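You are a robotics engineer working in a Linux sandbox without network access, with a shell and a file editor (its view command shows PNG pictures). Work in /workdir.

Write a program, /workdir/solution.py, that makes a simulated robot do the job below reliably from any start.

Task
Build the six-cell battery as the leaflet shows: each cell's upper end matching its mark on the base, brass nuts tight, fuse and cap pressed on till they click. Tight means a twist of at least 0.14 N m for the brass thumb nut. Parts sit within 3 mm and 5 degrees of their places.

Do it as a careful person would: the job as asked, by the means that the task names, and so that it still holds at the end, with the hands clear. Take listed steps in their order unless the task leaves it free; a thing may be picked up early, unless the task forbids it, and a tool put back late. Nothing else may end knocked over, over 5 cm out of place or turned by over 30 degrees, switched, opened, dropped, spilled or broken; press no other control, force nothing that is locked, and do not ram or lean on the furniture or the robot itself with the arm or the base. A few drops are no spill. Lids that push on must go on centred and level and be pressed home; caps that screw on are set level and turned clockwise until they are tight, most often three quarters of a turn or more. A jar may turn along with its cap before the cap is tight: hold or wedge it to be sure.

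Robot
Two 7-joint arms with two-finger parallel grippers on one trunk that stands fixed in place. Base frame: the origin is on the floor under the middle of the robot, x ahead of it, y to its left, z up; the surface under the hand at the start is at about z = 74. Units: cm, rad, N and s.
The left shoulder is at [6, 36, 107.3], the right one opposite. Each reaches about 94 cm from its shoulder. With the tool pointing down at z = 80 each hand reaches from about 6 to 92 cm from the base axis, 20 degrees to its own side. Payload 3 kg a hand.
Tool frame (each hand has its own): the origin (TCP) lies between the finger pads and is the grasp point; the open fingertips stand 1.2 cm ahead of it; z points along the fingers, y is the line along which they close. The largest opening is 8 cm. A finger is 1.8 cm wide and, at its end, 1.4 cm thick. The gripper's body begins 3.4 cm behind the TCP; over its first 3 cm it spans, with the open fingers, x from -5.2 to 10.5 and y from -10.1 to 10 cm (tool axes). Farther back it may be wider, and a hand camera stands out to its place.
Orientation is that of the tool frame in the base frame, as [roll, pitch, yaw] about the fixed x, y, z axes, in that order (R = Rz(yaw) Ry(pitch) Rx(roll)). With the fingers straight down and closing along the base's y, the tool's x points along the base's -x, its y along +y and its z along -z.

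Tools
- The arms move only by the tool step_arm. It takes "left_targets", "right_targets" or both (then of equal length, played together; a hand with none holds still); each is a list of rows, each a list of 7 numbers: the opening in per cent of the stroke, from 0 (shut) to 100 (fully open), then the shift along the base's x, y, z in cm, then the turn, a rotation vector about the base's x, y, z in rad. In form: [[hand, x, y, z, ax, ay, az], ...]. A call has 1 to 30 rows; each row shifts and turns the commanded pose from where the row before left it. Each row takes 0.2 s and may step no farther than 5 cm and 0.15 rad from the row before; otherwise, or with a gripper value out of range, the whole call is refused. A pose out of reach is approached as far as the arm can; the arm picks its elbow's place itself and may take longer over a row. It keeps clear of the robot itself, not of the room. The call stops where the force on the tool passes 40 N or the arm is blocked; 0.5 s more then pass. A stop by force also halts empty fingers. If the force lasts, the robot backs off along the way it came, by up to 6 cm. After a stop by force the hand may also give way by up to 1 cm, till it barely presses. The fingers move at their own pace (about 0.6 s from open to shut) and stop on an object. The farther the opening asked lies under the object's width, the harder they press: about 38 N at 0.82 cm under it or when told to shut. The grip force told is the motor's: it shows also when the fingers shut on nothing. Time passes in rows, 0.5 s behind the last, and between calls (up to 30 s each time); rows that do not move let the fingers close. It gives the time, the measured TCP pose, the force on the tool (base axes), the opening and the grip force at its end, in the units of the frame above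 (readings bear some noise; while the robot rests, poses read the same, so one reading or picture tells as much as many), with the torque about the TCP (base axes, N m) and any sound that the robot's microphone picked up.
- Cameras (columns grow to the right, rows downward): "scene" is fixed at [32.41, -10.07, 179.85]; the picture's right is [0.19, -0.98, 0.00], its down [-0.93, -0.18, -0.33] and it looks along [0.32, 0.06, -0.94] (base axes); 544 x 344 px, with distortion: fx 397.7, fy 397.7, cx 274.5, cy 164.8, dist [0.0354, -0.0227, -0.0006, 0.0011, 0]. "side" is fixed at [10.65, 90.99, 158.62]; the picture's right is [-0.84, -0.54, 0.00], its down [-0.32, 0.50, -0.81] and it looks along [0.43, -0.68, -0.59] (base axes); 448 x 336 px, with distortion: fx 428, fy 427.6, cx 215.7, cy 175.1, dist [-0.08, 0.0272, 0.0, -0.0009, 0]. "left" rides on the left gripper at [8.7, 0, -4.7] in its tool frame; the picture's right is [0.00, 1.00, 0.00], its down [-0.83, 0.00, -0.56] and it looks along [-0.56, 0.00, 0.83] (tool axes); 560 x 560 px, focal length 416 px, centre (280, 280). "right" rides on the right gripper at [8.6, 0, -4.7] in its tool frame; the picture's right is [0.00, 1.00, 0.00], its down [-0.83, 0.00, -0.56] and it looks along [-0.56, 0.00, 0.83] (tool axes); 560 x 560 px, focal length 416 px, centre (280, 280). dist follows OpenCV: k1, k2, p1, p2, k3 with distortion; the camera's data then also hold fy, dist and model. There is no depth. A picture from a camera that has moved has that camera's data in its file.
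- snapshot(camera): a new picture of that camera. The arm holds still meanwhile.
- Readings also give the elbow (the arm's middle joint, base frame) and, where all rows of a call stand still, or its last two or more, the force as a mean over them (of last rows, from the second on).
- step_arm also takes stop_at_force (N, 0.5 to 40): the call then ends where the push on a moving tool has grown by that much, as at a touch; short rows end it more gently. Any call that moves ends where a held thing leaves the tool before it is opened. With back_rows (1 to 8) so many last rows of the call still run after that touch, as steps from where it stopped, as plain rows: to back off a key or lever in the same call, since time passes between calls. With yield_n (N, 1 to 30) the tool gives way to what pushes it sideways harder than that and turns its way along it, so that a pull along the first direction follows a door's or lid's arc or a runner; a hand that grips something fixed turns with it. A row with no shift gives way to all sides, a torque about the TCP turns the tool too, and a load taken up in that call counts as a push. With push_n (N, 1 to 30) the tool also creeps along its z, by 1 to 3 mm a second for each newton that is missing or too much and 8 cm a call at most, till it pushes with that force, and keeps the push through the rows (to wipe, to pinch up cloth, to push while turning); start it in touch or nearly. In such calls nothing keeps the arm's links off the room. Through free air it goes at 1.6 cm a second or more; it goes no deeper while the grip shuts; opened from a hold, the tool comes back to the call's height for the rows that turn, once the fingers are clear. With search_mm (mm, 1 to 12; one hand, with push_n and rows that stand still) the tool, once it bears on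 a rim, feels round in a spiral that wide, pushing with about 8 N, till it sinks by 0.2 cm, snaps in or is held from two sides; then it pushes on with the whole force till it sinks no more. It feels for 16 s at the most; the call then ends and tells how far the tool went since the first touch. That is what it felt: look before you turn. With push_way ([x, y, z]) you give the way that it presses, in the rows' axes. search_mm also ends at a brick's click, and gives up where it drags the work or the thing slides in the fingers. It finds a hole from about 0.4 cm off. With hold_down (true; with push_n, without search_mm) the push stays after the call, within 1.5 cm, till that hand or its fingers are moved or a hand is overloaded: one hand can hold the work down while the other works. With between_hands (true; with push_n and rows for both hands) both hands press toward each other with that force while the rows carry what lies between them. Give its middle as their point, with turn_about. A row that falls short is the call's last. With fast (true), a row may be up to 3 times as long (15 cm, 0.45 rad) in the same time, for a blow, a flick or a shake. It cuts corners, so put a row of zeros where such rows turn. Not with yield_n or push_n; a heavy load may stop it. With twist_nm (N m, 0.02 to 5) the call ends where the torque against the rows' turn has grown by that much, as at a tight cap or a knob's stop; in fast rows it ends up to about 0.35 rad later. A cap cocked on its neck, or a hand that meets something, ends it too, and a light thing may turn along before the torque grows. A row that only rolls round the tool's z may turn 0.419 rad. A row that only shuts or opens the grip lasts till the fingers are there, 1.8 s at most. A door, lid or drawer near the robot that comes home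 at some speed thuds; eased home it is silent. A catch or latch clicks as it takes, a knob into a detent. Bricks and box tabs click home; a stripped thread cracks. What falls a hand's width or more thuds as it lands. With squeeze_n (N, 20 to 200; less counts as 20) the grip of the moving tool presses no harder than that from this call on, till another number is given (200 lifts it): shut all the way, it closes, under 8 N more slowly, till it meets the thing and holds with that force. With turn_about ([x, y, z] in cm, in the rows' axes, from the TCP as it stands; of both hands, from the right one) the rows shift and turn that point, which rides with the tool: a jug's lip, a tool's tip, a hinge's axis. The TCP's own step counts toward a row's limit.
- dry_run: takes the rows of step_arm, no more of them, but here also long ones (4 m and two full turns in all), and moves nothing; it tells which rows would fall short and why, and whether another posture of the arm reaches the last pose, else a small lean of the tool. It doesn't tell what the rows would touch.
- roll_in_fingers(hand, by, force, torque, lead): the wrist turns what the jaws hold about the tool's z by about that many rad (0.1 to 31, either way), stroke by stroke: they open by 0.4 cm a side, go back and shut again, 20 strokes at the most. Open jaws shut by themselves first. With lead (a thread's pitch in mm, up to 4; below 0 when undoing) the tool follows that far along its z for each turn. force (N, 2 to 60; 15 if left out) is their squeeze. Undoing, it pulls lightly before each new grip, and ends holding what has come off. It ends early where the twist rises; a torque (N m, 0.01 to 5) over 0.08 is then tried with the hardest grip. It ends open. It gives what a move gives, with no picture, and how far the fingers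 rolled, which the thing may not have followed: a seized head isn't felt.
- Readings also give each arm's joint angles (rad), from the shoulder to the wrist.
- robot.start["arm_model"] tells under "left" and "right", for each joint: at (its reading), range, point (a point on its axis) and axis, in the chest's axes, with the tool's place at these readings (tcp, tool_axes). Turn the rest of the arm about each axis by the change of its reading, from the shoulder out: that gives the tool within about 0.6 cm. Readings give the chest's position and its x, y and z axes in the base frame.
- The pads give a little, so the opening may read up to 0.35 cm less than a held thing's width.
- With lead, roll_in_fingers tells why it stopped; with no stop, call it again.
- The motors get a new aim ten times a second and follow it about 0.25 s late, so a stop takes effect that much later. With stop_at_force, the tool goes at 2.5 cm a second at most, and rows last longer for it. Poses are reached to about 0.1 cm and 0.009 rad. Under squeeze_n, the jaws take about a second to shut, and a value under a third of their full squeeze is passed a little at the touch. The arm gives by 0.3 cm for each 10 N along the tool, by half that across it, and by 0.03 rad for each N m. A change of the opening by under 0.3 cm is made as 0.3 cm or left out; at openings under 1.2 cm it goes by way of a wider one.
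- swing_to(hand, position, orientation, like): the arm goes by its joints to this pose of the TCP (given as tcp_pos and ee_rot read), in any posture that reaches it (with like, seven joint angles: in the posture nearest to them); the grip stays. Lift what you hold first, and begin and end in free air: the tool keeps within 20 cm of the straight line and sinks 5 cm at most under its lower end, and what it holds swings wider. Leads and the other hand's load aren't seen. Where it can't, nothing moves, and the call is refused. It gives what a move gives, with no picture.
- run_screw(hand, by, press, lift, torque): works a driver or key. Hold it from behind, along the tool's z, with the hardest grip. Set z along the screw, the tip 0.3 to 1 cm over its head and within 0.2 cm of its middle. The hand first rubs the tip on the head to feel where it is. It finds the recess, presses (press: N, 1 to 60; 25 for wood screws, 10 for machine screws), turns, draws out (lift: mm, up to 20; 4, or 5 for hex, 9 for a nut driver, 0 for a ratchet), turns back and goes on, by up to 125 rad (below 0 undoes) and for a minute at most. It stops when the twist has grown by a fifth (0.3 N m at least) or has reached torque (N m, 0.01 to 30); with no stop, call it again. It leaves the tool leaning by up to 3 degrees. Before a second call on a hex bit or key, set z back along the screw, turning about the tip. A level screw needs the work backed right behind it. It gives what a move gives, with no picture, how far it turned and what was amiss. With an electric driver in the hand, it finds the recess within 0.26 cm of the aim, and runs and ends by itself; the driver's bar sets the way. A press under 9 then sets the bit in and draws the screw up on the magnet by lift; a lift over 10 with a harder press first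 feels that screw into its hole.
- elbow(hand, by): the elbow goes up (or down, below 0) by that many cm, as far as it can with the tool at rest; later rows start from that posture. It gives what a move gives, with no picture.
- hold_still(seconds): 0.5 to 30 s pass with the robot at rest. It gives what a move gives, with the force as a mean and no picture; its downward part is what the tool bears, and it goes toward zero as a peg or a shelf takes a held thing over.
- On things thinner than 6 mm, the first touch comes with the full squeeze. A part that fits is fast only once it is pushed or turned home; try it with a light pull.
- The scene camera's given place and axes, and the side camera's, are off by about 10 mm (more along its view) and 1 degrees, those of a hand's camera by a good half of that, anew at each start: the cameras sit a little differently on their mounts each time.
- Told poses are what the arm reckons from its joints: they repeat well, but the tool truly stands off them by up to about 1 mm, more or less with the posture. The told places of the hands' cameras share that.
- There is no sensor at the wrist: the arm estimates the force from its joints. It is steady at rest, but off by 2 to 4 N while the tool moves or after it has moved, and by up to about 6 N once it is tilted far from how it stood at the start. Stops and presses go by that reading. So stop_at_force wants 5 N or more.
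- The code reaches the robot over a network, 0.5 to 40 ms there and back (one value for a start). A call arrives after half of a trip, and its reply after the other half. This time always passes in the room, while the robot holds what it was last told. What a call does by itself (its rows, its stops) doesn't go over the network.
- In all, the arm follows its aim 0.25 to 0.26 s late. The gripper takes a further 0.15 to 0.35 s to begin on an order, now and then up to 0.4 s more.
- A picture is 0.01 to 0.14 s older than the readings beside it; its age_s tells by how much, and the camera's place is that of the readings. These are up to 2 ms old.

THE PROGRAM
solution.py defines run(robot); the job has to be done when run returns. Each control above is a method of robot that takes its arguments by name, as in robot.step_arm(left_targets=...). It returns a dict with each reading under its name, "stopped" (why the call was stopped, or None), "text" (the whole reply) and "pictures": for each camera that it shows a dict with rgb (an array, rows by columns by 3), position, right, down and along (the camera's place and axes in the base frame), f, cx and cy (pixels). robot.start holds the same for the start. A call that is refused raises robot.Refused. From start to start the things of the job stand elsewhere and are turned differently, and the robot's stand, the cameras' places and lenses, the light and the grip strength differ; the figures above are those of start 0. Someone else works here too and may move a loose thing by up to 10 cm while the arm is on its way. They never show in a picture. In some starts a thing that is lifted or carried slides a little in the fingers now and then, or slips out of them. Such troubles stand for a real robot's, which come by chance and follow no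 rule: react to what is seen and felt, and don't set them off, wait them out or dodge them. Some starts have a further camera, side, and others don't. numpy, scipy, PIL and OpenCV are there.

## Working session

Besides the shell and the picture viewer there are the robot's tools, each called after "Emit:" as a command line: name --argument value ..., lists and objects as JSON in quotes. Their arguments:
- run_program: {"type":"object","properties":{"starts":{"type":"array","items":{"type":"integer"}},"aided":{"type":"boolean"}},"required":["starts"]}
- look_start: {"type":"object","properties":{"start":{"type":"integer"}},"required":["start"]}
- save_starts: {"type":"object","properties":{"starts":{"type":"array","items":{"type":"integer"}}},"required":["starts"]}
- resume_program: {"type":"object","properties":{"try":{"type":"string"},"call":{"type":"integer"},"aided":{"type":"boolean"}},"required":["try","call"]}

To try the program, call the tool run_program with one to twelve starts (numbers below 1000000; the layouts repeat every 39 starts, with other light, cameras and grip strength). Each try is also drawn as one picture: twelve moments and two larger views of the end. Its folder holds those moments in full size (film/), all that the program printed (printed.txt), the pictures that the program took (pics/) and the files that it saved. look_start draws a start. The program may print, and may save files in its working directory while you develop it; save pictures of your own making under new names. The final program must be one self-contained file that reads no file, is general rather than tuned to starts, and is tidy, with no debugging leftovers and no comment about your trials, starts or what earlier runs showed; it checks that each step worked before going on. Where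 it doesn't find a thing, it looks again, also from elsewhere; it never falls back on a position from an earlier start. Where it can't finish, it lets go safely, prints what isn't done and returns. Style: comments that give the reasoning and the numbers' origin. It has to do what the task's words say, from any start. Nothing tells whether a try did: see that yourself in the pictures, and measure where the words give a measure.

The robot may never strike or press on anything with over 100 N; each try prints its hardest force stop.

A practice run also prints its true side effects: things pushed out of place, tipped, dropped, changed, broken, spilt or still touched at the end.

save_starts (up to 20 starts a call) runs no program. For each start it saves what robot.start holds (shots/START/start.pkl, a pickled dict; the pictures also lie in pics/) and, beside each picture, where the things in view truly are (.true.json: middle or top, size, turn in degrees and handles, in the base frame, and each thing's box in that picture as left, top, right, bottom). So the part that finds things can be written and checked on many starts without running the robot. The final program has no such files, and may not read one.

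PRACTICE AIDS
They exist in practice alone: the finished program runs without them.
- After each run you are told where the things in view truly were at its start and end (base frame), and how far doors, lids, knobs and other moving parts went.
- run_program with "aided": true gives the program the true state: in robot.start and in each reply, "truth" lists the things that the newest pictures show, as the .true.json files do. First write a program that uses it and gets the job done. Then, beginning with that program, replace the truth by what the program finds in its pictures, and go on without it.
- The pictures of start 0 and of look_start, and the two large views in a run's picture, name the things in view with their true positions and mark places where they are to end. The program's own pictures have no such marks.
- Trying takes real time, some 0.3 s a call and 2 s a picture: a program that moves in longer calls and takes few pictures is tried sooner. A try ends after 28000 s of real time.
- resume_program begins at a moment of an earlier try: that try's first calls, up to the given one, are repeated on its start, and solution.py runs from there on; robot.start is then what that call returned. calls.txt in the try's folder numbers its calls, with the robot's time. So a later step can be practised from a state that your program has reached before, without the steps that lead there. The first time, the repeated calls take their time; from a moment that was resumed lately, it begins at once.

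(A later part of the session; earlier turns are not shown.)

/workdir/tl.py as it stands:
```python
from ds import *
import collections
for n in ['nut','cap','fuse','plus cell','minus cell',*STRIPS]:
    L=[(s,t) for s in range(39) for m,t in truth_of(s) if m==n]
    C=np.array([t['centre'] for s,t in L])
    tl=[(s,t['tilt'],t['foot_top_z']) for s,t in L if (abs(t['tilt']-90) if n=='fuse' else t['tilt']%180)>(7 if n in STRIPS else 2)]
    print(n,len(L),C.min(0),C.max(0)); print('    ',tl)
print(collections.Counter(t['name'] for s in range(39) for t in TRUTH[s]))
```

Emit:
run_program --starts '[291,292,293,294,295,296,297,298,299,300,301,328]' --aided false

```text
start 291: the program ran to its end; ended at 1261 s after 1037 calls; force stops 0; side effects: none; picture: runs/067_start291/film.png
truly, at the start (base frame, cm): battery base middle [61.1, -3.3, 79.4], turned -29.0 degrees; link strip middle [63.3, 22.3, 75.7], turned -89.0 degrees; black cell holder middle [75.3, 22.5, 76.0], turned -89.0 degrees; grey cell holder middle [46.8, 14.2, 74.9], turned 164.0 degrees; contact board middle [81.7, 9.2, 75.9], turned 93.0 degrees; battery cover middle [69.3, 22.4, 75.9], turned -89.0 degrees; lithium cell middle [76.5, 5.9, 77.5], turned -109.0 degrees; lithium cell middle [74.7, -22.7, 78.1], turned -95.0 degrees; lithium cell middle [80.8, -2.9, 77.5], turned -31.0 degrees; lithium cell middle [80.3, -18.0, 78.1], turned -95.0 degrees; lithium cell middle [76.6, -34.6, 77.5], turned 61.0 degrees; lithium cell middle [74.2, -27.9, 78.1], turned -95.0 degrees; brass thumb nut middle [75.6, -6.1, 74.6], turned 138.0 degrees; brass thumb nut middle [63.5, -28.1, 74.7], turned -120.0 degrees; purple fuse middle [49.6, -13.9, 74.4], turned 119.0 degrees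; red socket cap middle [55.3, 6.9, 74.8], turned 116.0 degrees
truly, at the end (base frame, cm): battery base middle [60.4, -4.2, 79.4], turned -46.0 degrees; link strip middle [60.4, -4.2, 75.3], turned -46.0 degrees; black cell holder middle [60.4, -4.2, 76.2], turned -46.0 degrees; grey cell holder middle [60.4, -4.2, 82.2], turned 134.0 degrees; contact board middle [60.4, -4.3, 83.8], turned -46.0 degrees; battery cover middle [60.4, -4.2, 83.5], turned -46.0 degrees; lithium cell middle [56.3, 0.1, 79.1], turned -80.0 degrees; lithium cell middle [64.6, -8.5, 79.1], turned -21.0 degrees; lithium cell middle [62.9, -6.8, 79.1], turned 58.0 degrees; lithium cell middle [61.3, -5.0, 79.1], turned -21.0 degrees; lithium cell middle [59.6, -3.3, 79.1], turned 149.0 degrees; lithium cell middle [57.9, -1.6, 79.1], turned -6.0 degrees; brass thumb nut middle [66.1, -10.1, 84.6], turned -128.0 degrees; brass thumb nut middle [54.7, 1.6, 84.6], turned -134.0 degrees; purple fuse middle [62.6, -6.6, 84.9], turned 134.0 degrees; red socket cap middle [57.6, -1.4, 84.9], turned -45.0 degrees
The battery is built.

start 292: the program ran to its end; ended at 1205 s after 974 calls; force stops 0; side effects: none; picture: runs/067_start292/film.png
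truly, at the start (base frame, cm): battery base middle [53.7, -0.5, 79.4], turned -22.0 degrees; link strip middle [58.9, 21.2, 75.7], turned -86.0 degrees; black cell holder middle [70.8, 22.0, 76.0], turned -86.0 degrees; grey cell holder middle [52.9, 20.8, 76.0], turned -86.0 degrees; contact board middle [43.2, 21.5, 75.0], turned 86.0 degrees; battery cover middle [64.9, 21.6, 75.9], turned -86.0 degrees; lithium cell middle [79.2, -22.0, 77.5], turned -28.0 degrees; lithium cell middle [67.9, -20.5, 78.1], turned -90.0 degrees; lithium cell middle [69.5, -5.0, 77.5], turned -83.0 degrees; lithium cell middle [73.1, -15.3, 78.1], turned -90.0 degrees; lithium cell middle [47.5, -33.2, 77.5], turned 34.0 degrees; lithium cell middle [67.9, -25.7, 78.1], turned -90.0 degrees; brass thumb nut middle [75.2, 1.8, 74.6], turned 114.0 degrees; brass thumb nut middle [39.1, -19.3, 74.6], turned 28.0 degrees; purple fuse middle [67.9, 1.4, 74.4], turned 179.0 degrees; red socket cap middle [67.7, -31.5, 74.8], turned -131.0 degrees
truly, at the end (base frame, cm): battery base middle [55.0, -1.7, 79.4], turned -32.0 degrees; link strip middle [55.0, -1.7, 75.3], turned -32.0 degrees; black cell holder middle [55.0, -1.6, 76.2], turned -32.0 degrees; grey cell holder middle [55.0, -1.6, 82.2], turned -32.0 degrees; contact board middle [55.0, -1.6, 83.8], turned -32.0 degrees; battery cover middle [55.0, -1.6, 83.5], turned -32.0 degrees; lithium cell middle [49.9, 1.6, 79.1], turned 59.0 degrees; lithium cell middle [60.1, -4.8, 79.1], turned -2.0 degrees; lithium cell middle [58.1, -3.5, 79.1], turned 21.0 degrees; lithium cell middle [52.0, 0.3, 79.1], turned -2.0 degrees; lithium cell middle [54.0, -1.0, 79.1], turned 137.0 degrees; lithium cell middle [56.0, -2.2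, 79.1], turned -1.0 degrees; brass thumb nut middle [48.1, 2.7, 84.6], turned 129.0 degrees; brass thumb nut middle [61.9, -6.1, 84.6], turned 76.0 degrees; purple fuse middle [57.7, -3.4, 85.0], turned 148.0 degrees; red socket cap middle [51.6, 0.5, 84.9], turned -32.0 degrees
The battery is built.

start 293: the program ran to its end; ended at 1286 s after 1052 calls; force stops 0; side effects: none; picture: runs/067_start293/film.png
truly, at the start (base frame, cm): battery base middle [68.5, 4.9, 79.4], turned -94.0 degrees; link strip middle [55.9, 26.2, 75.0], turned 43.0 degrees; black cell holder middle [68.8, 31.5, 75.9], turned 83.0 degrees; grey cell holder middle [52.7, 14.1, 74.6], turned -20.0 degrees; contact board middle [87.5, 27.3, 76.4], turned -86.0 degrees; battery cover middle [75.5, 26.5, 75.9], turned -86.0 degrees; lithium cell middle [54.1, 6.1, 77.5], turned -121.0 degrees; lithium cell middle [81.4, -14.0, 78.1], turned -89.0 degrees; lithium cell middle [58.6, -4.3, 77.5], turned -169.0 degrees; lithium cell middle [86.4, -8.7, 78.1], turned -89.0 degrees; lithium cell middle [82.1, -28.1, 77.5], turned -108.0 degrees; lithium cell middle [81.5, -19.2, 78.1], turned -89.0 degrees; brass thumb nut middle [81.2, 10.0, 74.6], turned 15.0 degrees; brass thumb nut middle [75.1, -19.3, 74.6], turned -9.0 degrees; purple fuse middle [54.5, -25.9, 74.4], turned 21.0 degrees; red socket cap middle [62.1, 7.3, 74.8], turned 169.0 degrees
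truly, at the end (base frame, cm): battery base middle [68.9, 5.0, 79.4], turned -103.0 degrees; link strip middle [68.8, 5.0, 75.3], turned 77.0 degrees; black cell holder middle [68.9, 5.0, 76.2], turned -103.0 degrees; grey cell holder middle [68.9, 5.0, 82.2], turned -103.0 degrees; contact board middle [68.9, 5.0, 83.8], turned -103.0 degrees; battery cover middle [68.9, 5.0, 83.5], turned -103.0 degrees; lithium cell middle [70.3, 10.9, 79.1], turned -149.0 degrees; lithium cell middle [68.7, 3.9, 79.1], turned -71.0 degrees; lithium cell middle [69.2, 6.2, 79.1], turned -152.0 degrees; lithium cell middle [67.7, -0.8, 79.1], turned 169.0 degrees; lithium cell middle [68.2, 1.5, 79.1], turned -75.0 degrees; lithium cell middle [69.8, 8.6, 79.1], turned -71.0 degrees; brass thumb nut middle [70.7, 13.0, 84.6], turned 96.0 degrees; brass thumb nut middle [67.1, -3.0, 84.6], turned 6.0 degrees; purple fuse middle [68.2, 1.9, 84.9], turned 77.0 degrees; red socket cap middle [69.8, 8.9, 84.9], turned 77.0 degrees
The battery is built.

start 294: the program ran to its end; ended at 2438 s after 1931 calls; force stops 0; side effects: none; picture: runs/067_start294/film.png
truly, at the start (base frame, cm): battery base middle [69.1, 3.5, 79.4], turned -28.0 degrees; link strip middle [58.2, 22.2, 75.7], turned -90.0 degrees; black cell holder middle [70.2, 22.2, 76.0], turned -90.0 degrees; grey cell holder middle [48.7, 8.3, 74.9], turned 89.0 degrees; contact board middle [76.2, 22.2, 76.4], turned -90.0 degrees; battery cover middle [64.2, 22.2, 75.9], turned -90.0 degrees; lithium cell middle [77.7, -12.7, 77.5], turned -135.0 degrees; lithium cell middle [66.5, -18.1, 78.1], turned -89.0 degrees; lithium cell middle [57.3, -7.8, 77.5], turned -153.0 degrees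; lithium cell middle [71.5, -12.7, 78.1], turned -89.0 degrees; lithium cell middle [39.0, -5.7, 77.5], turned 74.0 degrees; lithium cell middle [66.6, -23.3, 78.1], turned -89.0 degrees; brass thumb nut middle [50.9, -3.8, 74.6], turned -106.0 degrees; brass thumb nut middle [42.8, 4.5, 74.6], turned -160.0 degrees; purple fuse middle [44.3, -9.1, 74.4], turned -122.0 degrees; red socket cap middle [66.1, -31.9, 74.8], turned -150.0 degrees
truly, at the end (base frame, cm): battery base middle [63.6, 1.9, 79.4], turned -81.0 degrees; link strip middle [63.6, 1.9, 75.3], turned -81.0 degrees; black cell holder middle [63.5, 1.9, 76.2], turned -81.0 degrees; grey cell holder middle [63.6, 1.9, 82.2], turned 99.0 degrees; contact board middle [63.6, 1.9, 83.8], turned -81.0 degrees; battery cover middle [63.6, 1.9, 83.5], turned -81.0 degrees; lithium cell middle [64.1, -1.6, 79.1], turned -66.0 degrees; lithium cell middle [64.4, -4.1, 79.1], turned -49.0 degrees; lithium cell middle [62.6, 7.8, 79.1], turned -144.0 degrees; lithium cell middle [63.7, 0.7, 79.1], turned -49.0 degrees; lithium cell middle [63.3, 3.0, 79.1], turned 87.0 degrees; lithium cell middle [63.0, 5.5, 79.1], turned -50.0 degrees; brass thumb nut middle [62.3, 10.0, 84.6], turned -37.0 degrees; brass thumb nut middle [64.9, -6.2, 84.6], turned -122.0 degrees; purple fuse middle [64.1, -1.3, 84.9], turned 99.0 degrees; red socket cap middle [62.9, 5.9, 84.9], turned 99.0 degrees
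Looking again, as the link strip is no longer where it was.
Looking again, as the nut slipped out of the fingers.
Looking again, as the nut is not where it seemed to be.
Looking again, as the fingers met something beside the nut.
Looking again, as the nut is not where it seemed to be.
Looking again, as the nut is not where it seemed to be.
Looking again, as the nut is not where it seemed to be.
Looking again, as the nut is not where it was.
Looking again, as the base was not found.
Looking again, as the base was not found.
Looking again, as the nut is not where it was.
The battery is built.

start 295: the program ran to its end; ended at 1561 s after 1262 calls; force stops 0; side effects: none; picture: runs/067_start295/film.png
truly, at the start (base frame, cm): battery base middle [64.5, 4.9, 79.4], turned -172.0 degrees; link strip middle [56.2, 25.8, 75.7], turned -95.0 degrees; black cell holder middle [70.3, 27.0, 76.0], turned -92.0 degrees; grey cell holder middle [37.8, 18.0, 74.6], turned -31.0 degrees; contact board middle [78.0, 31.5, 76.3], turned -93.0 degrees; battery cover middle [64.3, 27.2, 75.9], turned -92.0 degrees; lithium cell middle [70.7, -28.7, 77.5], turned -180.0 degrees; lithium cell middle [68.6, -14.8, 78.1], turned -88.0 degrees; lithium cell middle [81.3, -18.9, 77.5], turned -143.0 degrees; lithium cell middle [73.6, -9.4, 78.1], turned -88.0 degrees; lithium cell middle [77.5, 10.8, 77.5], turned -1.0 degrees; lithium cell middle [68.7, -20.0, 78.1], turned -88.0 degrees; brass thumb nut middle [64.8, -2.4, 74.6], turned 64.0 degrees; brass thumb nut middle [48.7, 5.5, 74.6], turned 94.0 degrees; purple fuse middle [42.5, -22.7, 74.4], turned 5.0 degrees; red socket cap middle [50.0, 11.7, 74.8], turned -110.0 degrees
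truly, at the end (base frame, cm): battery base middle [60.0, 5.6, 79.4], turned -162.0 degrees; link strip middle [60.0, 5.6, 75.3], turned -162.0 degrees; black cell holder middle [60.1, 5.6, 76.2], turned -162.0 degrees; grey cell holder middle [60.1, 5.6, 82.2], turned -162.0 degrees; contact board middle [60.1, 5.6, 83.8], turned -162.0 degrees; battery cover middle [60.1, 5.6, 83.5], turned -162.0 degrees; lithium cell middle [65.8, 7.4, 79.1], turned 154.0 degrees; lithium cell middle [63.6, 6.7, 79.1], turned -130.0 degrees; lithium cell middle [61.2, 5.9, 79.1], turned 175.0 degrees; lithium cell middle [54.4, 3.7, 79.1], turned -130.0 degrees; lithium cell middle [56.7, 4.5, 79.1], turned 47.0 degrees; lithium cell middle [59.0, 5.2, 79.1], turned -130.0 degrees; brass thumb nut middle [67.8, 8.1, 84.6], turned 73.0 degrees; brass thumb nut middle [52.2, 3.1, 84.6], turned 103.0 degrees; purple fuse middle [57.1, 4.6, 84.9], turned 18.0 degrees; red socket cap middle [63.9, 6.8, 84.9], turned -162.0 degrees
Looking again, as the plus cell slipped out of the fingers.
Looking again, as the grey holder is no longer where it was.
The battery is built.

start 296: the program ran to its end; ended at 1235 s after 1030 calls; force stops 0; side effects: none; picture: runs/067_start296/film.png
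truly, at the start (base frame, cm): battery base middle [52.7, 11.5, 79.4], turned 164.0 degrees; link strip middle [58.2, 32.2, 75.7], turned -90.0 degrees; black cell holder middle [70.2, 32.2, 76.0], turned -90.0 degrees; grey cell holder middle [51.6, 38.6, 76.0], turned 91.0 degrees; contact board middle [76.2, 32.2, 76.4], turned -90.0 degrees; battery cover middle [64.2, 32.2, 75.9], turned -90.0 degrees; lithium cell middle [44.4, -9.6, 77.5], turned 53.0 degrees; lithium cell middle [66.7, -6.5, 78.1], turned -88.0 degrees; lithium cell middle [66.7, 17.0, 77.5], turned -85.0 degrees; lithium cell middle [71.8, -1.1, 78.1], turned -88.0 degrees; lithium cell middle [75.5, 17.6, 77.5], turned -108.0 degrees; lithium cell middle [66.9, -11.7, 78.1], turned -88.0 degrees; brass thumb nut middle [79.4, -21.4, 74.6], turned 29.0 degrees; brass thumb nut middle [74.4, 8.9, 74.6], turned -145.0 degrees; purple fuse middle [49.6, -15.1, 74.9], turned -27.0 degrees; red socket cap middle [53.2, -20.4, 74.8], turned -172.0 degrees
truly, at the end (base frame, cm): battery base middle [52.9, 11.6, 79.4], turned 139.0 degrees; link strip middle [52.9, 11.7, 75.3], turned -41.0 degrees; black cell holder middle [52.9, 11.6, 76.2], turned -42.0 degrees; grey cell holder middle [52.9, 11.6, 82.2], turned 138.0 degrees; contact board middle [52.9, 11.6, 83.8], turned 138.0 degrees; battery cover middle [52.9, 11.6, 83.5], turned 139.0 degrees; lithium cell middle [57.4, 7.6, 79.1], turned 101.0 degrees; lithium cell middle [55.6, 9.2, 79.1], turned -55.0 degrees; lithium cell middle [50.3, 14.0, 79.1], turned -36.0 degrees; lithium cell middle [52.1, 12.4, 79.1], turned -54.0 degrees; lithium cell middle [53.9, 10.8, 79.1], turned -105.0 degrees; lithium cell middle [48.5,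 15.5, 79.1], turned -40.0 degrees; brass thumb nut middle [59.1, 6.2, 84.6], turned 44.0 degrees; brass thumb nut middle [46.8, 17.1, 84.6], turned 171.0 degrees; purple fuse middle [50.6, 13.7, 84.9], turned 138.0 degrees; red socket cap middle [55.9, 8.9, 84.9], turned 139.0 degrees
The battery is built.

start 297: the program ran to its end; ended at 1348 s after 1075 calls; force stops 0; side effects: none; picture: runs/067_start297/film.png
truly, at the start (base frame, cm): battery base middle [69.8, 3.8, 79.4], turned 172.0 degrees; link strip middle [63.2, 32.2, 75.7], turned -90.0 degrees; black cell holder middle [72.3, 32.2, 76.0], turned 62.0 degrees; grey cell holder middle [44.4, 28.6, 74.6], turned -102.0 degrees; contact board middle [81.2, 32.2, 76.4], turned -90.0 degrees; battery cover middle [44.2, 11.4, 74.5], turned -9.0 degrees; lithium cell middle [72.3, 15.8, 77.5], turned -47.0 degrees; lithium cell middle [74.8, -14.9, 78.1], turned -87.0 degrees; lithium cell middle [88.4, -16.2, 77.5], turned -3.0 degrees; lithium cell middle [79.8, -9.5, 78.1], turned -87.0 degrees; lithium cell middle [67.7, -15.8, 77.5], turned -14.0 degrees; lithium cell middle [75.1, -20.1, 78.1], turned -87.0 degrees; brass thumb nut middle [56.8, 12.9, 74.6], turned 4.0 degrees; brass thumb nut middle [56.1, -2.8, 74.9], turned 85.0 degrees; purple fuse middle [63.2, 13.4, 74.4], turned -131.0 degrees; red socket cap middle [56.0, 3.8, 74.8], turned 88.0 degrees
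truly, at the end (base frame, cm): battery base middle [68.5, 0.0, 79.4], turned -109.0 degrees; link strip middle [68.5, 0.0, 75.3], turned -109.0 degrees; black cell holder middle [68.6, 0.0, 76.2], turned 71.0 degrees; grey cell holder middle [68.5, 0.0, 82.2], turned -109.0 degrees; contact board middle [68.5, -0.1, 83.8], turned -109.0 degrees; battery cover middle [68.5, 0.0, 83.5], turned -109.0 degrees; lithium cell middle [68.9, 1.1, 79.1], turned -97.0 degrees; lithium cell middle [68.2, -1.2, 79.1], turned -92.0 degrees; lithium cell middle [67.4, -3.4, 79.1], turned -114.0 degrees; lithium cell middle [66.6, -5.7, 79.1], turned -76.0 degrees; lithium cell middle [70.5, 5.7, 79.1], turned -5.0 degrees; lithium cell middle [69.8, 3.4, 79.1], turned -76.0 degrees; brass thumb nut middle [65.8, -7.8, 84.6], turned 45.0 degrees; brass thumb nut middle [71.2, 7.7, 84.6], turned -70.0 degrees; purple fuse middle [67.5, -3.1, 84.9], turned 71.0 degrees; red socket cap middle [69.9, 3.7, 84.9], turned 71.0 degrees
The battery is built.

start 298: the program ran to its end; ended at 1245 s after 1028 calls; force stops 0; side effects: none; picture: runs/067_start298/film.png
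truly, at the start (base frame, cm): battery base middle [66.1, 0.5, 79.4], turned -88.0 degrees; link strip middle [57.3, 22.8, 75.7], turned -90.0 degrees; black cell holder middle [69.3, 22.9, 76.0], turned -90.0 degrees; grey cell holder middle [46.2, 28.9, 75.0], turned 58.0 degrees; contact board middle [75.3, 22.9, 76.4], turned -90.0 degrees; battery cover middle [41.8, 1.5, 74.5], turned -27.0 degrees; lithium cell middle [72.2, -33.2, 77.5], turned 73.0 degrees; lithium cell middle [68.9, -20.1, 78.1], turned -85.0 degrees; lithium cell middle [72.7, 6.9, 77.5], turned -123.0 degrees; lithium cell middle [73.6, -14.5, 78.1], turned -85.0 degrees; lithium cell middle [73.0, -5.6, 77.5], turned 97.0 degrees; lithium cell middle [69.4, -25.3, 78.1], turned -85.0 degrees; brass thumb nut middle [48.4, -31.0, 74.6], turned -169.0 degrees; brass thumb nut middle [57.6, -2.3, 74.6], turned -34.0 degrees; purple fuse middle [41.0, -8.0, 74.4], turned 16.0 degrees; red socket cap middle [83.4, -20.8, 74.8], turned 123.0 degrees
truly, at the end (base frame, cm): battery base middle [66.5, -1.8, 79.4], turned -122.0 degrees; black cell holder middle [66.5, -1.7, 76.2], turned -122.0 degrees; contact board middle [66.5, -1.7, 83.8], turned -122.0 degrees; battery cover middle [66.5, -1.7, 83.5], turned -122.0 degrees; lithium cell middle [69.7, 3.3, 79.1], turned 86.0 degrees; lithium cell middle [65.9, -2.8, 79.1], turned -87.0 degrees; lithium cell middle [64.6, -4.8, 79.1], turned -95.0 degrees; lithium cell middle [63.4, -6.8, 79.1], turned -102.0 degrees; lithium cell middle [67.2, -0.7, 79.1], turned 94.0 degrees; lithium cell middle [68.5, 1.3, 79.1], turned -86.0 degrees; brass thumb nut middle [62.2, -8.7, 84.6], turned -77.0 degrees; brass thumb nut middle [70.9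, 5.2, 84.6], turned -15.0 degrees; purple fuse middle [64.8, -4.4, 84.9], turned 58.0 degrees; red socket cap middle [68.6, 1.7, 84.9], turned -122.0 degrees; blue case middle [49.5, 53.5, 75.5], turned -90.0 degrees; blue thumb nut middle [59.9, -56.5, 79.9], turned -90.0 degrees
Looking again, as the nut is not where it was.
The battery is built.

start 299: the program ran to its end; ended at 1673 s after 1424 calls; force stops 0; side effects: none; picture: runs/067_start299/film.png
truly, at the start (base frame, cm): battery base middle [39.3, -7.4, 79.4], turned -71.0 degrees; link strip middle [58.2, 22.2, 75.7], turned -90.0 degrees; black cell holder middle [66.0, 1.1, 74.6], turned -82.0 degrees; grey cell holder middle [49.2, 26.7, 74.9], turned 90.0 degrees; contact board middle [79.2, 27.2, 75.6], turned -93.0 degrees; battery cover middle [64.2, 22.2, 75.9], turned -90.0 degrees; lithium cell middle [48.2, -15.2, 77.5], turned -124.0 degrees; lithium cell middle [68.8, -20.5, 78.1], turned -95.0 degrees; lithium cell middle [76.2, -7.1, 77.5], turned 47.0 degrees; lithium cell middle [74.4, -15.7, 78.1], turned -95.0 degrees; lithium cell middle [56.3, -0.8, 77.5], turned 92.0 degrees; lithium cell middle [68.4, -25.7, 78.1], turned -95.0 degrees; brass thumb nut middle [71.7, -4.1, 74.6], turned -97.0 degrees; brass thumb nut middle [49.8, 9.8, 74.6], turned 6.0 degrees; purple fuse middle [67.7, -35.6, 74.4], turned 145.0 degrees; red socket cap middle [74.5, 2.3, 74.8], turned 54.0 degrees
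truly, at the end (base frame, cm): battery base middle [33.7, -4.8, 79.4], turned -140.0 degrees; link strip middle [33.7, -4.9, 75.3], turned -140.0 degrees; black cell holder middle [33.7, -4.8, 76.2], turned -140.0 degrees; grey cell holder middle [33.7, -4.8, 82.2], turned 40.0 degrees; contact board middle [33.7, -4.8, 83.8], turned -140.0 degrees; battery cover middle [33.7, -4.8, 83.5], turned -140.0 degrees; lithium cell middle [31.0, -7.2, 79.1], turned -130.0 degrees; lithium cell middle [29.1, -8.7, 79.1], turned -114.0 degrees; lithium cell middle [34.6, -4.0, 79.1], turned 43.0 degrees; lithium cell middle [32.8, -5.6, 79.1], turned -114.0 degrees; lithium cell middle [38.3, -0.9, 79.1], turned 58.0 degrees; lithium cell middle [36.4, -2.5, 79.1], turned -113.0 degrees; brass thumb nut middle [40.0, 0.4, 84.6], turned -176.0 degrees; brass thumb nut middle [27.4, -10.1, 84.6], turned 23.0 degrees; purple fuse middle [31.2, -6.8, 85.1], turned -140.0 degrees; red socket cap middle [36.7, -2.2, 84.9], turned 40.0 degrees
Looking again, as the contact board is no longer where it was.
Looking again, as the nut is not where it was.
Looking again, as the fuse did not stay in its place.
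The battery is built.

start 300: the program ran to its end; ended at 1231 s after 1042 calls; force stops 0; side effects: none; picture: runs/067_start300/film.png
truly, at the start (base frame, cm): battery base middle [65.4, -0.8, 79.4], turned -68.0 degrees; link strip middle [53.7, -1.4, 74.3], turned 89.0 degrees; black cell holder middle [78.1, 29.8, 75.7], turned -173.0 degrees; grey cell holder middle [47.2, 19.7, 75.5], turned -55.0 degrees; contact board middle [75.0, 14.5, 76.4], turned 92.0 degrees; battery cover middle [63.2, 22.8, 75.9], turned -90.0 degrees; lithium cell middle [48.3, -13.0, 77.5], turned -114.0 degrees; lithium cell middle [67.9, -20.5, 78.1], turned -90.0 degrees; lithium cell middle [78.6, -21.0, 77.5], turned -91.0 degrees; lithium cell middle [73.1, -15.3, 78.1], turned -90.0 degrees; lithium cell middle [76.6, -6.4, 77.5], turned -107.0 degrees; lithium cell middle [67.9, -25.7, 78.1], turned -90.0 degrees; brass thumb nut middle [75.8, -1.5, 74.6], turned -139.0 degrees; brass thumb nut middle [62.1, -18.4, 75.2], turned 114.0 degrees; purple fuse middle [42.4, 7.4, 74.4], turned 93.0 degrees; red socket cap middle [40.0, -14.0, 74.8], turned 119.0 degrees
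truly, at the end (base frame, cm): battery base middle [65.9, -1.1, 79.4], turned -82.0 degrees; link strip middle [65.8, -1.0, 75.3], turned 98.0 degrees; black cell holder middle [65.9, -1.0, 76.2], turned 98.0 degrees; grey cell holder middle [65.9, -1.0, 82.2], turned -82.0 degrees; contact board middle [65.9, -1.1, 83.8], turned -82.0 degrees; battery cover middle [65.9, -1.1, 83.5], turned -82.0 degrees; lithium cell middle [65.8, 0.2, 79.1], turned -92.0 degrees; lithium cell middle [66.1, -2.2, 79.1], turned -51.0 degrees; lithium cell middle [66.4, -4.6, 79.1], turned -54.0 degrees; lithium cell middle [65.4, 2.6, 79.1], turned -51.0 degrees; lithium cell middle [65.1, 4.9, 79.1], turned -85.0 degrees; lithium cell middle [66.7, -7.0, 79.1], turned -37.0 degrees; brass thumb nut middle [67.0, -9.2, 84.6], turned -114.0 degrees; brass thumb nut middle [64.8, 7.0, 84.6], turned -96.0 degrees; purple fuse middle [66.3, -4.3, 84.9], turned 98.0 degrees; red socket cap middle [65.4, 2.9, 84.9], turned 98.0 degrees
The battery is built.

start 301: the program ran to its end; ended at 1280 s after 1076 calls; force stops 0; side effects: none; picture: runs/067_start301/film.png
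truly, at the start (base frame, cm): battery base middle [69.0, -5.1, 79.4], turned -92.0 degrees; link strip middle [52.1, -3.8, 74.3], turned -57.0 degrees; black cell holder middle [75.2, 17.2, 76.0], turned -90.0 degrees; grey cell holder middle [45.7, 15.9, 74.6], turned 81.0 degrees; contact board middle [81.2, 17.2, 76.4], turned -90.0 degrees; battery cover middle [69.2, 17.2, 75.9], turned -90.0 degrees; lithium cell middle [82.1, -16.6, 77.5], turned -154.0 degrees; lithium cell middle [72.0, -28.3, 78.1], turned -90.0 degrees; lithium cell middle [85.7, -30.4, 77.5], turned 74.0 degrees; lithium cell middle [77.2, -23.1, 78.1], turned -90.0 degrees; lithium cell middle [76.9, -12.5, 77.5], turned 68.0 degrees; lithium cell middle [72.0, -33.5, 78.1], turned -90.0 degrees; brass thumb nut middle [79.7, 1.9, 74.6], turned -173.0 degrees; brass thumb nut middle [47.2, -19.7, 74.6], turned -21.0 degrees; purple fuse middle [65.8, -29.5, 75.0], turned -179.0 degrees; red socket cap middle [81.7, -8.4, 74.8], turned -165.0 degrees
truly, at the end (base frame, cm): battery base middle [69.0, -5.0, 79.4], turned -98.0 degrees; link strip middle [69.0, -5.0, 75.3], turned -98.0 degrees; black cell holder middle [69.0, -4.9, 76.2], turned -98.0 degrees; grey cell holder middle [69.0, -4.9, 82.2], turned 82.0 degrees; contact board middle [69.0, -4.9, 83.8], turned -98.0 degrees; battery cover middle [69.0, -5.0, 83.5], turned -98.0 degrees; lithium cell middle [69.2, -3.7, 79.1], turned -117.0 degrees; lithium cell middle [68.8, -6.1, 79.1], turned -54.0 degrees; lithium cell middle [68.5, -8.5, 79.1], turned 140.0 degrees; lithium cell middle [68.1, -10.9, 79.1], turned -69.0 degrees; lithium cell middle [69.9, 1.0, 79.1], turned 90.0 degrees; lithium cell middle [69.5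, -1.4, 79.1], turned -54.0 degrees; brass thumb nut middle [70.2, 3.1, 84.6], turned 80.0 degrees; brass thumb nut middle [67.8, -13.1, 84.6], turned 91.0 degrees; purple fuse middle [68.5, -8.1, 84.9], turned 82.0 degrees; red socket cap middle [69.6, -1.0, 85.0], turned 82.0 degrees
Looking again, as the nut is no longer where it was.
The battery is built.

start 328: the program ran to its end; ended at 1282 s after 1060 calls; force stops 0; side effects: none; picture: runs/067_start328/film.png
truly, at the start (base frame, cm): battery base middle [63.7, 4.0, 79.4], turned -86.0 degrees; link strip middle [57.1, 29.1, 75.7], turned 76.0 degrees; black cell holder middle [66.7, 27.9, 76.0], turned -90.0 degrees; grey cell holder middle [41.7, 25.5, 75.3], turned 155.0 degrees; contact board middle [71.6, 29.0, 76.4], turned -95.0 degrees; battery cover middle [46.3, 1.6, 74.5], turned -38.0 degrees; lithium cell middle [71.0, 0.1, 77.5], turned 121.0 degrees; lithium cell middle [66.4, -18.6, 78.1], turned -87.0 degrees; lithium cell middle [31.8, -12.4, 77.5], turned -147.0 degrees; lithium cell middle [71.3, -13.1, 78.1], turned -87.0 degrees; lithium cell middle [78.7, -11.3, 77.5], turned -145.0 degrees; lithium cell middle [66.6, -23.8, 78.1], turned -87.0 degrees; brass thumb nut middle [57.5, 0.3, 74.6], turned 54.0 degrees; brass thumb nut middle [44.0, -8.1, 74.6], turned 90.0 degrees; purple fuse middle [35.6, -20.0, 74.4], turned -102.0 degrees; red socket cap middle [42.0, -14.6, 74.8], turned -27.0 degrees
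truly, at the end (base frame, cm): battery base middle [62.6, 4.8, 79.4], turned -103.0 degrees; link strip middle [62.6, 4.8, 75.3], turned 77.0 degrees; black cell holder middle [62.7, 4.9, 76.2], turned -102.0 degrees; grey cell holder middle [62.7, 4.8, 82.2], turned 77.0 degrees; contact board middle [62.7, 4.9, 83.8], turned -103.0 degrees; battery cover middle [62.7, 4.8, 83.5], turned -103.0 degrees; lithium cell middle [64.0, 10.7, 79.1], turned 124.0 degrees; lithium cell middle [61.4, -1.0, 79.1], turned -70.0 degrees; lithium cell middle [63.0, 6.1, 79.1], turned -159.0 degrees; lithium cell middle [62.5, 3.7, 79.1], turned -70.0 degrees; lithium cell middle [61.9, 1.4, 79.1], turned -128.0 degrees; lithium cell middle [63.4, 8.4, 79.1], turned -69.0 degrees; brass thumb nut middle [60.8, -3.2, 84.6], turned 38.0 degrees; brass thumb nut middle [64.4, 12.8, 84.6], turned 98.0 degrees; purple fuse middle [62.0, 1.7, 84.9], turned 77.0 degrees; red socket cap middle [63.6, 8.8, 84.9], turned 77.0 degrees
The battery is built.
```

```bash
cd /workdir && export PYTHONPATH=$PYTHONPATH:/workdir && python3 tmp/tl.py 067; python3 tmp/pol.py 067 grey; cp pics/a.png pics/pol067.png; cp pics/b.png pics/end067.png
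```

```text
291 pictures 278 surveys 1 insertions 15 takes 17
292 pictures 264 surveys 1 insertions 16 takes 15
293 pictures 290 surveys 1 insertions 19 takes 17
294 pictures 640 surveys 14 insertions 20 takes 16
295 pictures 375 surveys 5 insertions 15 takes 17
296 pictures 264 surveys 1 insertions 15 takes 16
297 pictures 292 surveys 2 insertions 15 takes 15
298 pictures 287 surveys 2 insertions 15 takes 15
299 pictures 412 surveys 6 insertions 15 takes 18
300 pictures 284 surveys 1 insertions 17 takes 18
301 pictures 302 surveys 2 insertions 17 takes 16
328 pictures 293 surveys 2 insertions 15 takes 17Traceback (most recent call last):
  File "/workdir/tmp/pol.py", line 11, in <module>
    Z=np.array(Z); g=[k for k in range(len(Z)-1) if abs(Z[k]-91.2)<0.3 and abs(Z[k+1]-91.2)<0.3][0]
                     ~~~~~~~~~~~~~~~~~~~~~~~~~~~~~~~~~~~~~~~~~~~~~~~~~~~~~~~~~~~~~~~~~~~~~~~~~~~^^^
IndexError: list index out of range
```

View /workdir/pics/pol067.png

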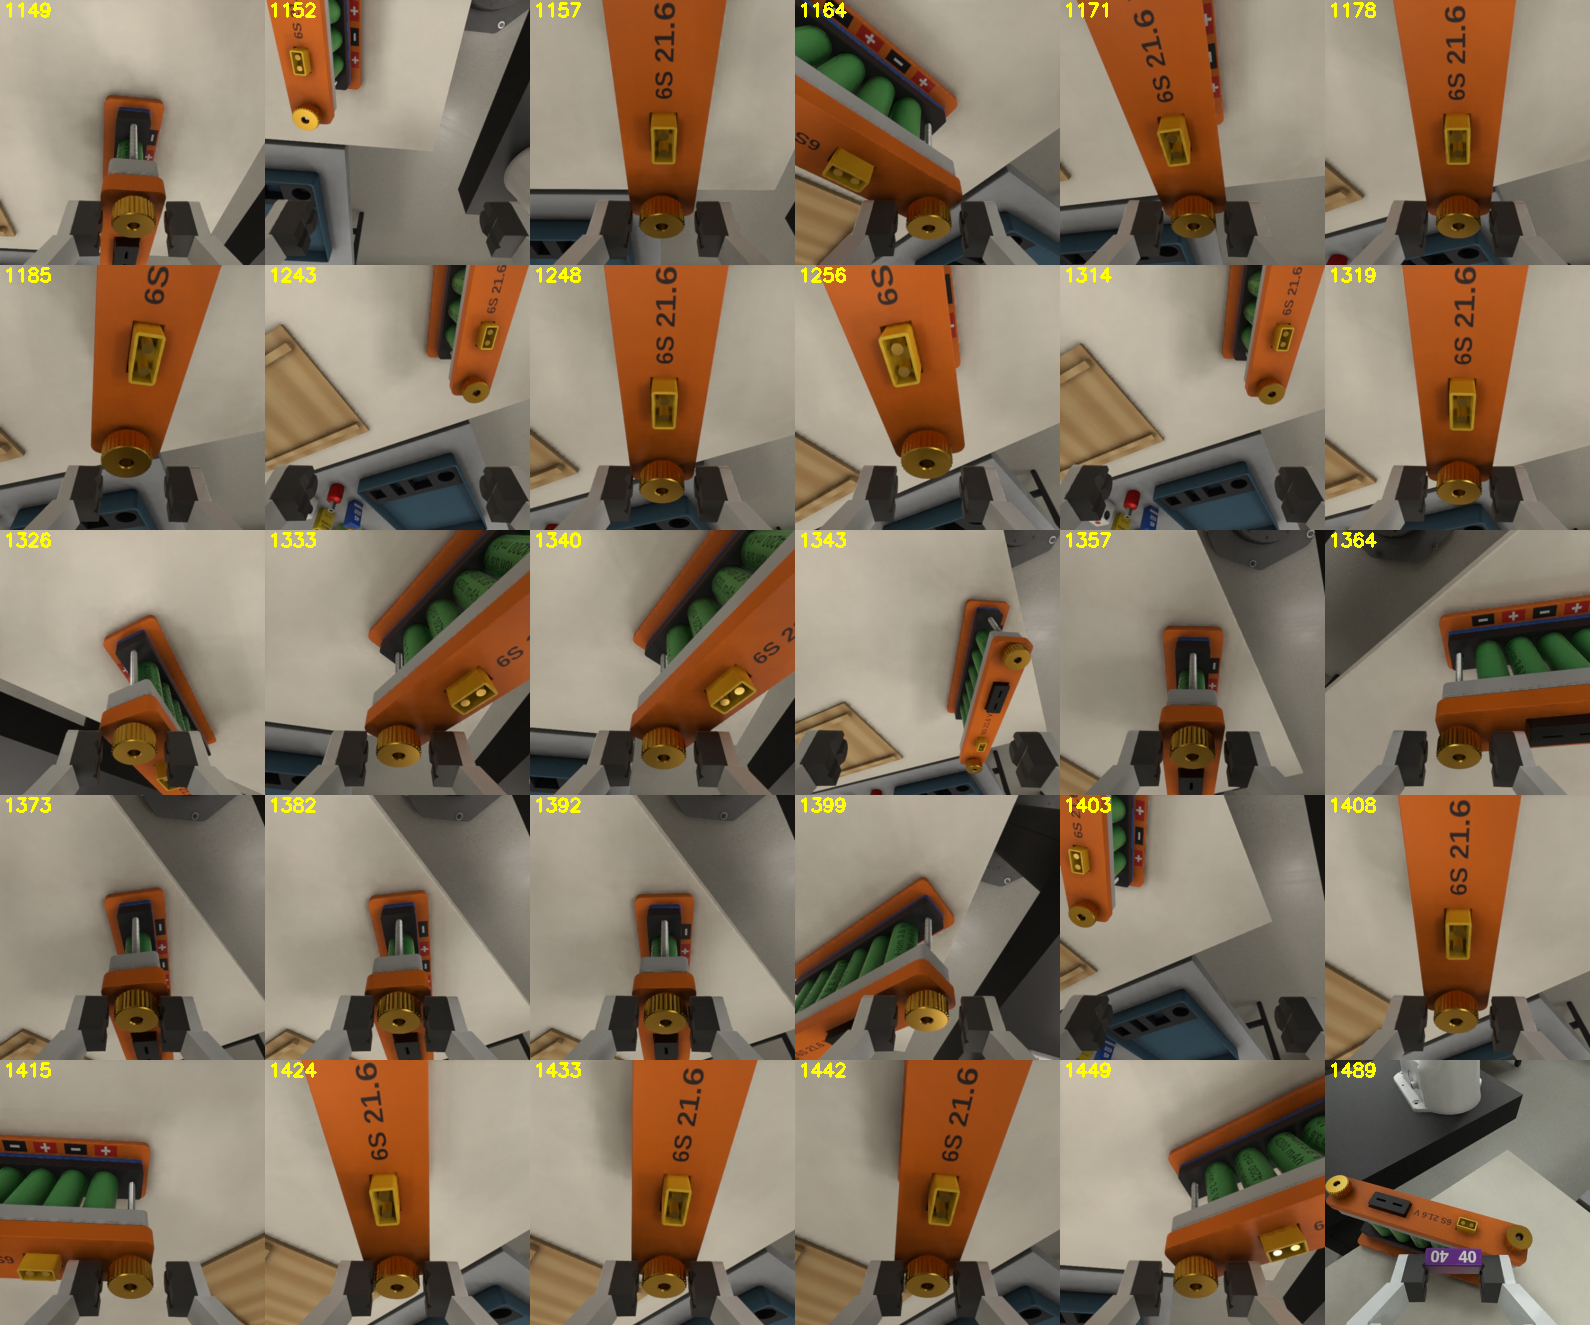

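View /workdir/pics/end067.png

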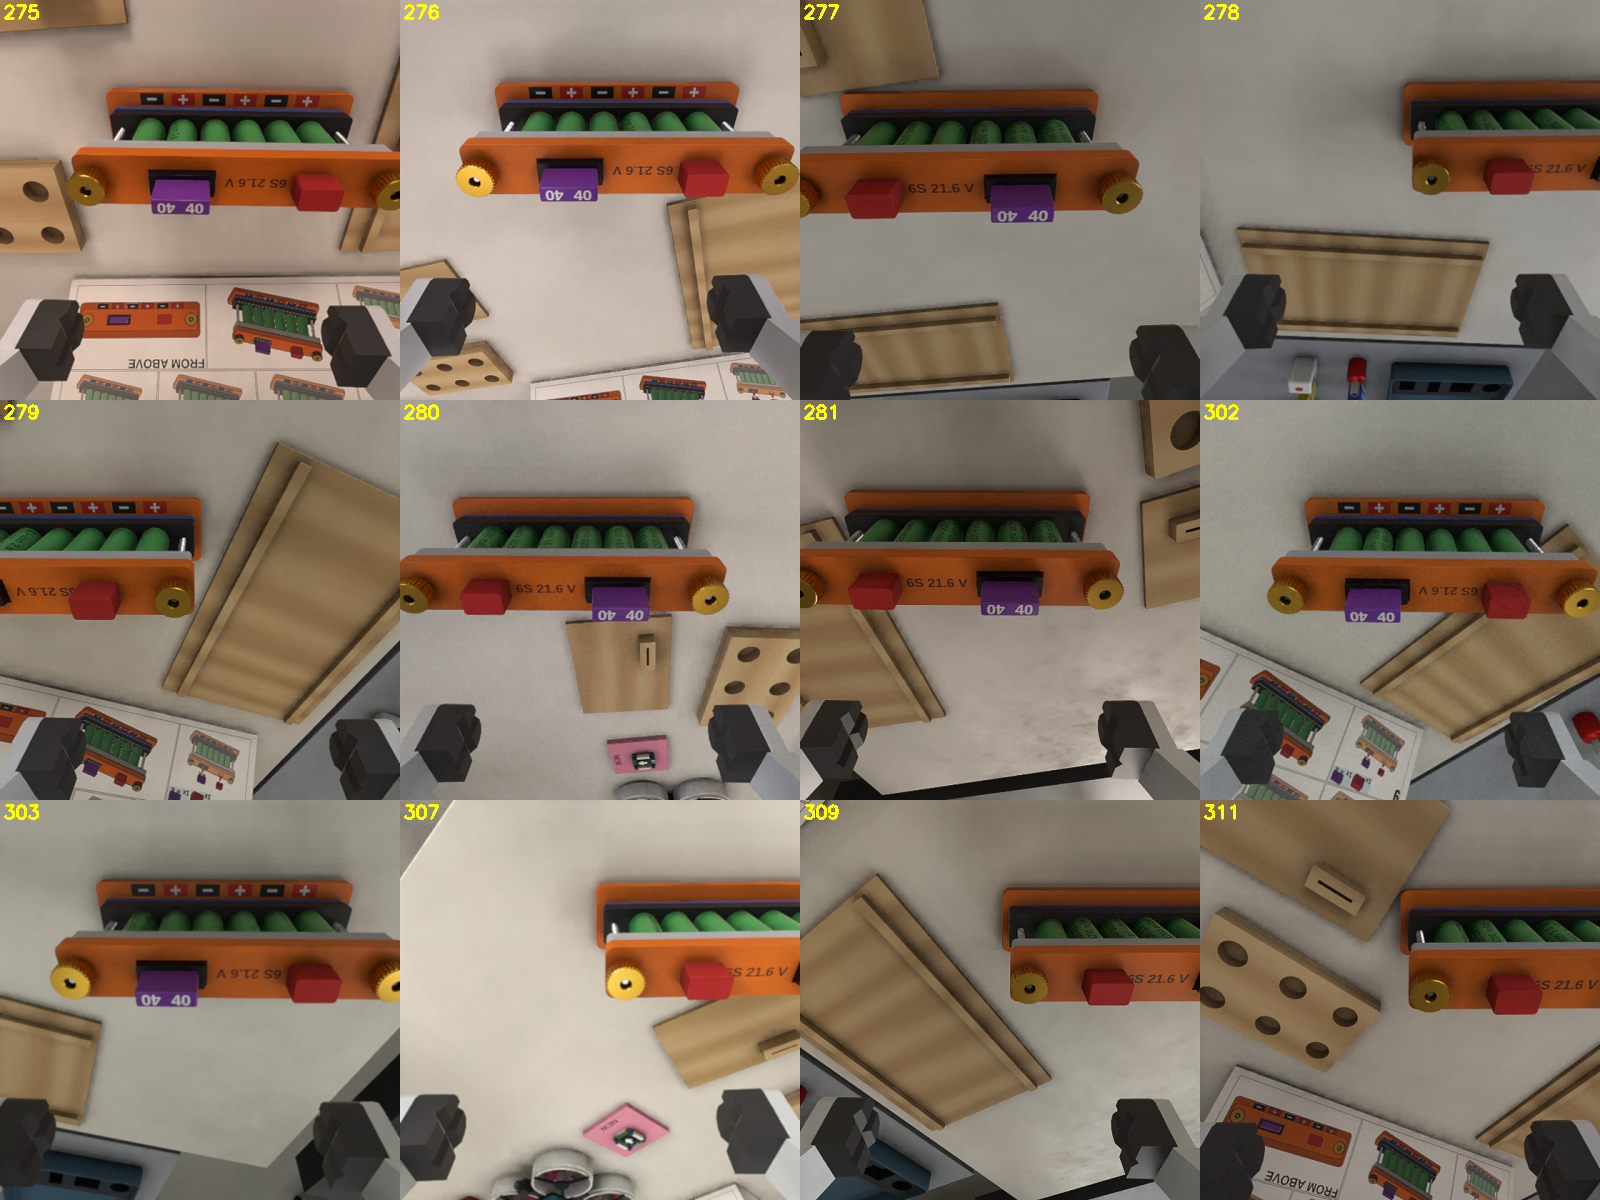

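```bash
cd /workdir; cmp solution.py old/final_6.py && echo same; cat tmp/pol.py; ls runs | grep '^067'; ls runs/067_start298 runs/067_start298/film; ls runs/067_start298/pics | head -80
```

```text
same
# for final-build runs: the check picture of the sixth cell and the last check picture -> pics/a.png, pics/b.png
import sys,glob,json,cv2,numpy as np
a=-0.5975; Rc=np.array([[np.cos(a),0,np.sin(a)],[0,1,0],[-np.sin(a),0,np.cos(a)]])@np.array([[0,-1,0],[1,0,0],[0,0,1]])
A=[];B=[]
for run in sorted(glob.glob('/workdir/runs/'+sys.argv[1]+'*')):
    fs=sorted(glob.glob(run+'/pics/*.json'),key=lambda f:int(f.split('/')[-1].split('_')[0]))[4:]
    Z=[]
    for f in fs:
        j=json.load(open(f)); R=np.column_stack([j[k] for k in ('right','down','along')])@Rc.T
        Z.append((np.array(j['position'])-R@np.array([8.572,0,-4.748]))[2] if R[2,2]<-0.999 else 0)
    Z=np.array(Z); g=[k for k in range(len(Z)-1) if abs(Z[k]-91.2)<0.3 and abs(Z[k+1]-91.2)<0.3][0]
    c=g
    def im(k):
        i=cv2.imread(fs[k][:-4]+'png'); return i
    def red(i):
        h=cv2.cvtColor(i,cv2.COLOR_BGR2HSV); return (((h[...,0]<5)|(h[...,0]>174))&(h[...,1]>120)&(h[...,2]>60)).sum()
    i=max((im(k) for k in (g,g+1)),key=red) if len(sys.argv)>2 else max((im(k) for k in (c,c+1)),key=red)
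    for L,i in((A,i),(B,im(len(fs)-1))):
        i=cv2.resize(i,(400,400),interpolation=cv2.INTER_AREA); cv2.putText(i,run[-3:],(3,18),0,0.6,(0,255,255),2); L.append(i)
for L,n in((A,'a'),(B,'b')):
    L+=[L[0]*0]*(-len(L)%4); cv2.imwrite(f'/workdir/pics/{n}.png',np.vstack([np.hstack(L[k:k+4]) for k in range(0,len(L),4)]))
067_start291
067_start292
067_start293
067_start294
067_start295
067_start296
067_start297
067_start298
067_start299
067_start300
067_start301
067_start328
runs/067_start298:
calls.txt
film
film.png
pics
printed.txt
solution.py

runs/067_start298/film:
00_0s.png
01_37s.png
02_93s.png
03_168s.png
04_235s.png
05_326s.png
06_403s.png
07_558s.png
08_766s.png
09_947s.png
10_1107s.png
11_1245s.png
000_left.json
000_left.png
000_right.json
000_right.png
000_scene.json
000_scene.png
000_side.json
000_side.png
007_left.json
007_left.png
009_left.json
009_left.png
011_left.json
011_left.png
014_left.json
014_left.png
016_left.json
016_left.png
018_left.json
018_left.png
021_left.json
021_left.png
023_left.json
023_left.png
025_left.json
025_left.png
027_left.json
027_left.png
030_left.json
030_left.png
032_left.json
032_left.png
037_right.json
037_right.png
039_right.json
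039_right.png
041_right.json
041_right.png
043_right.json
043_right.png
046_right.json
046_right.png
048_right.json
048_right.png
050_right.json
050_right.png
052_right.json
052_right.png
055_right.json
055_right.png
057_right.json
057_right.png
059_right.json
059_right.png
062_right.json
062_right.png
067_left.json
067_left.png
069_left.json
069_left.png
071_left.json
071_left.png
074_left.json
074_left.png
076_left.json
076_left.png
078_left.json
078_left.png
081_left.json
081_left.png
086_right.json
086_right.png
088_right.json
088_right.png
090_right.json
090_right.png
093_right.json
093_right.png
095_right.json
095_right.png
```

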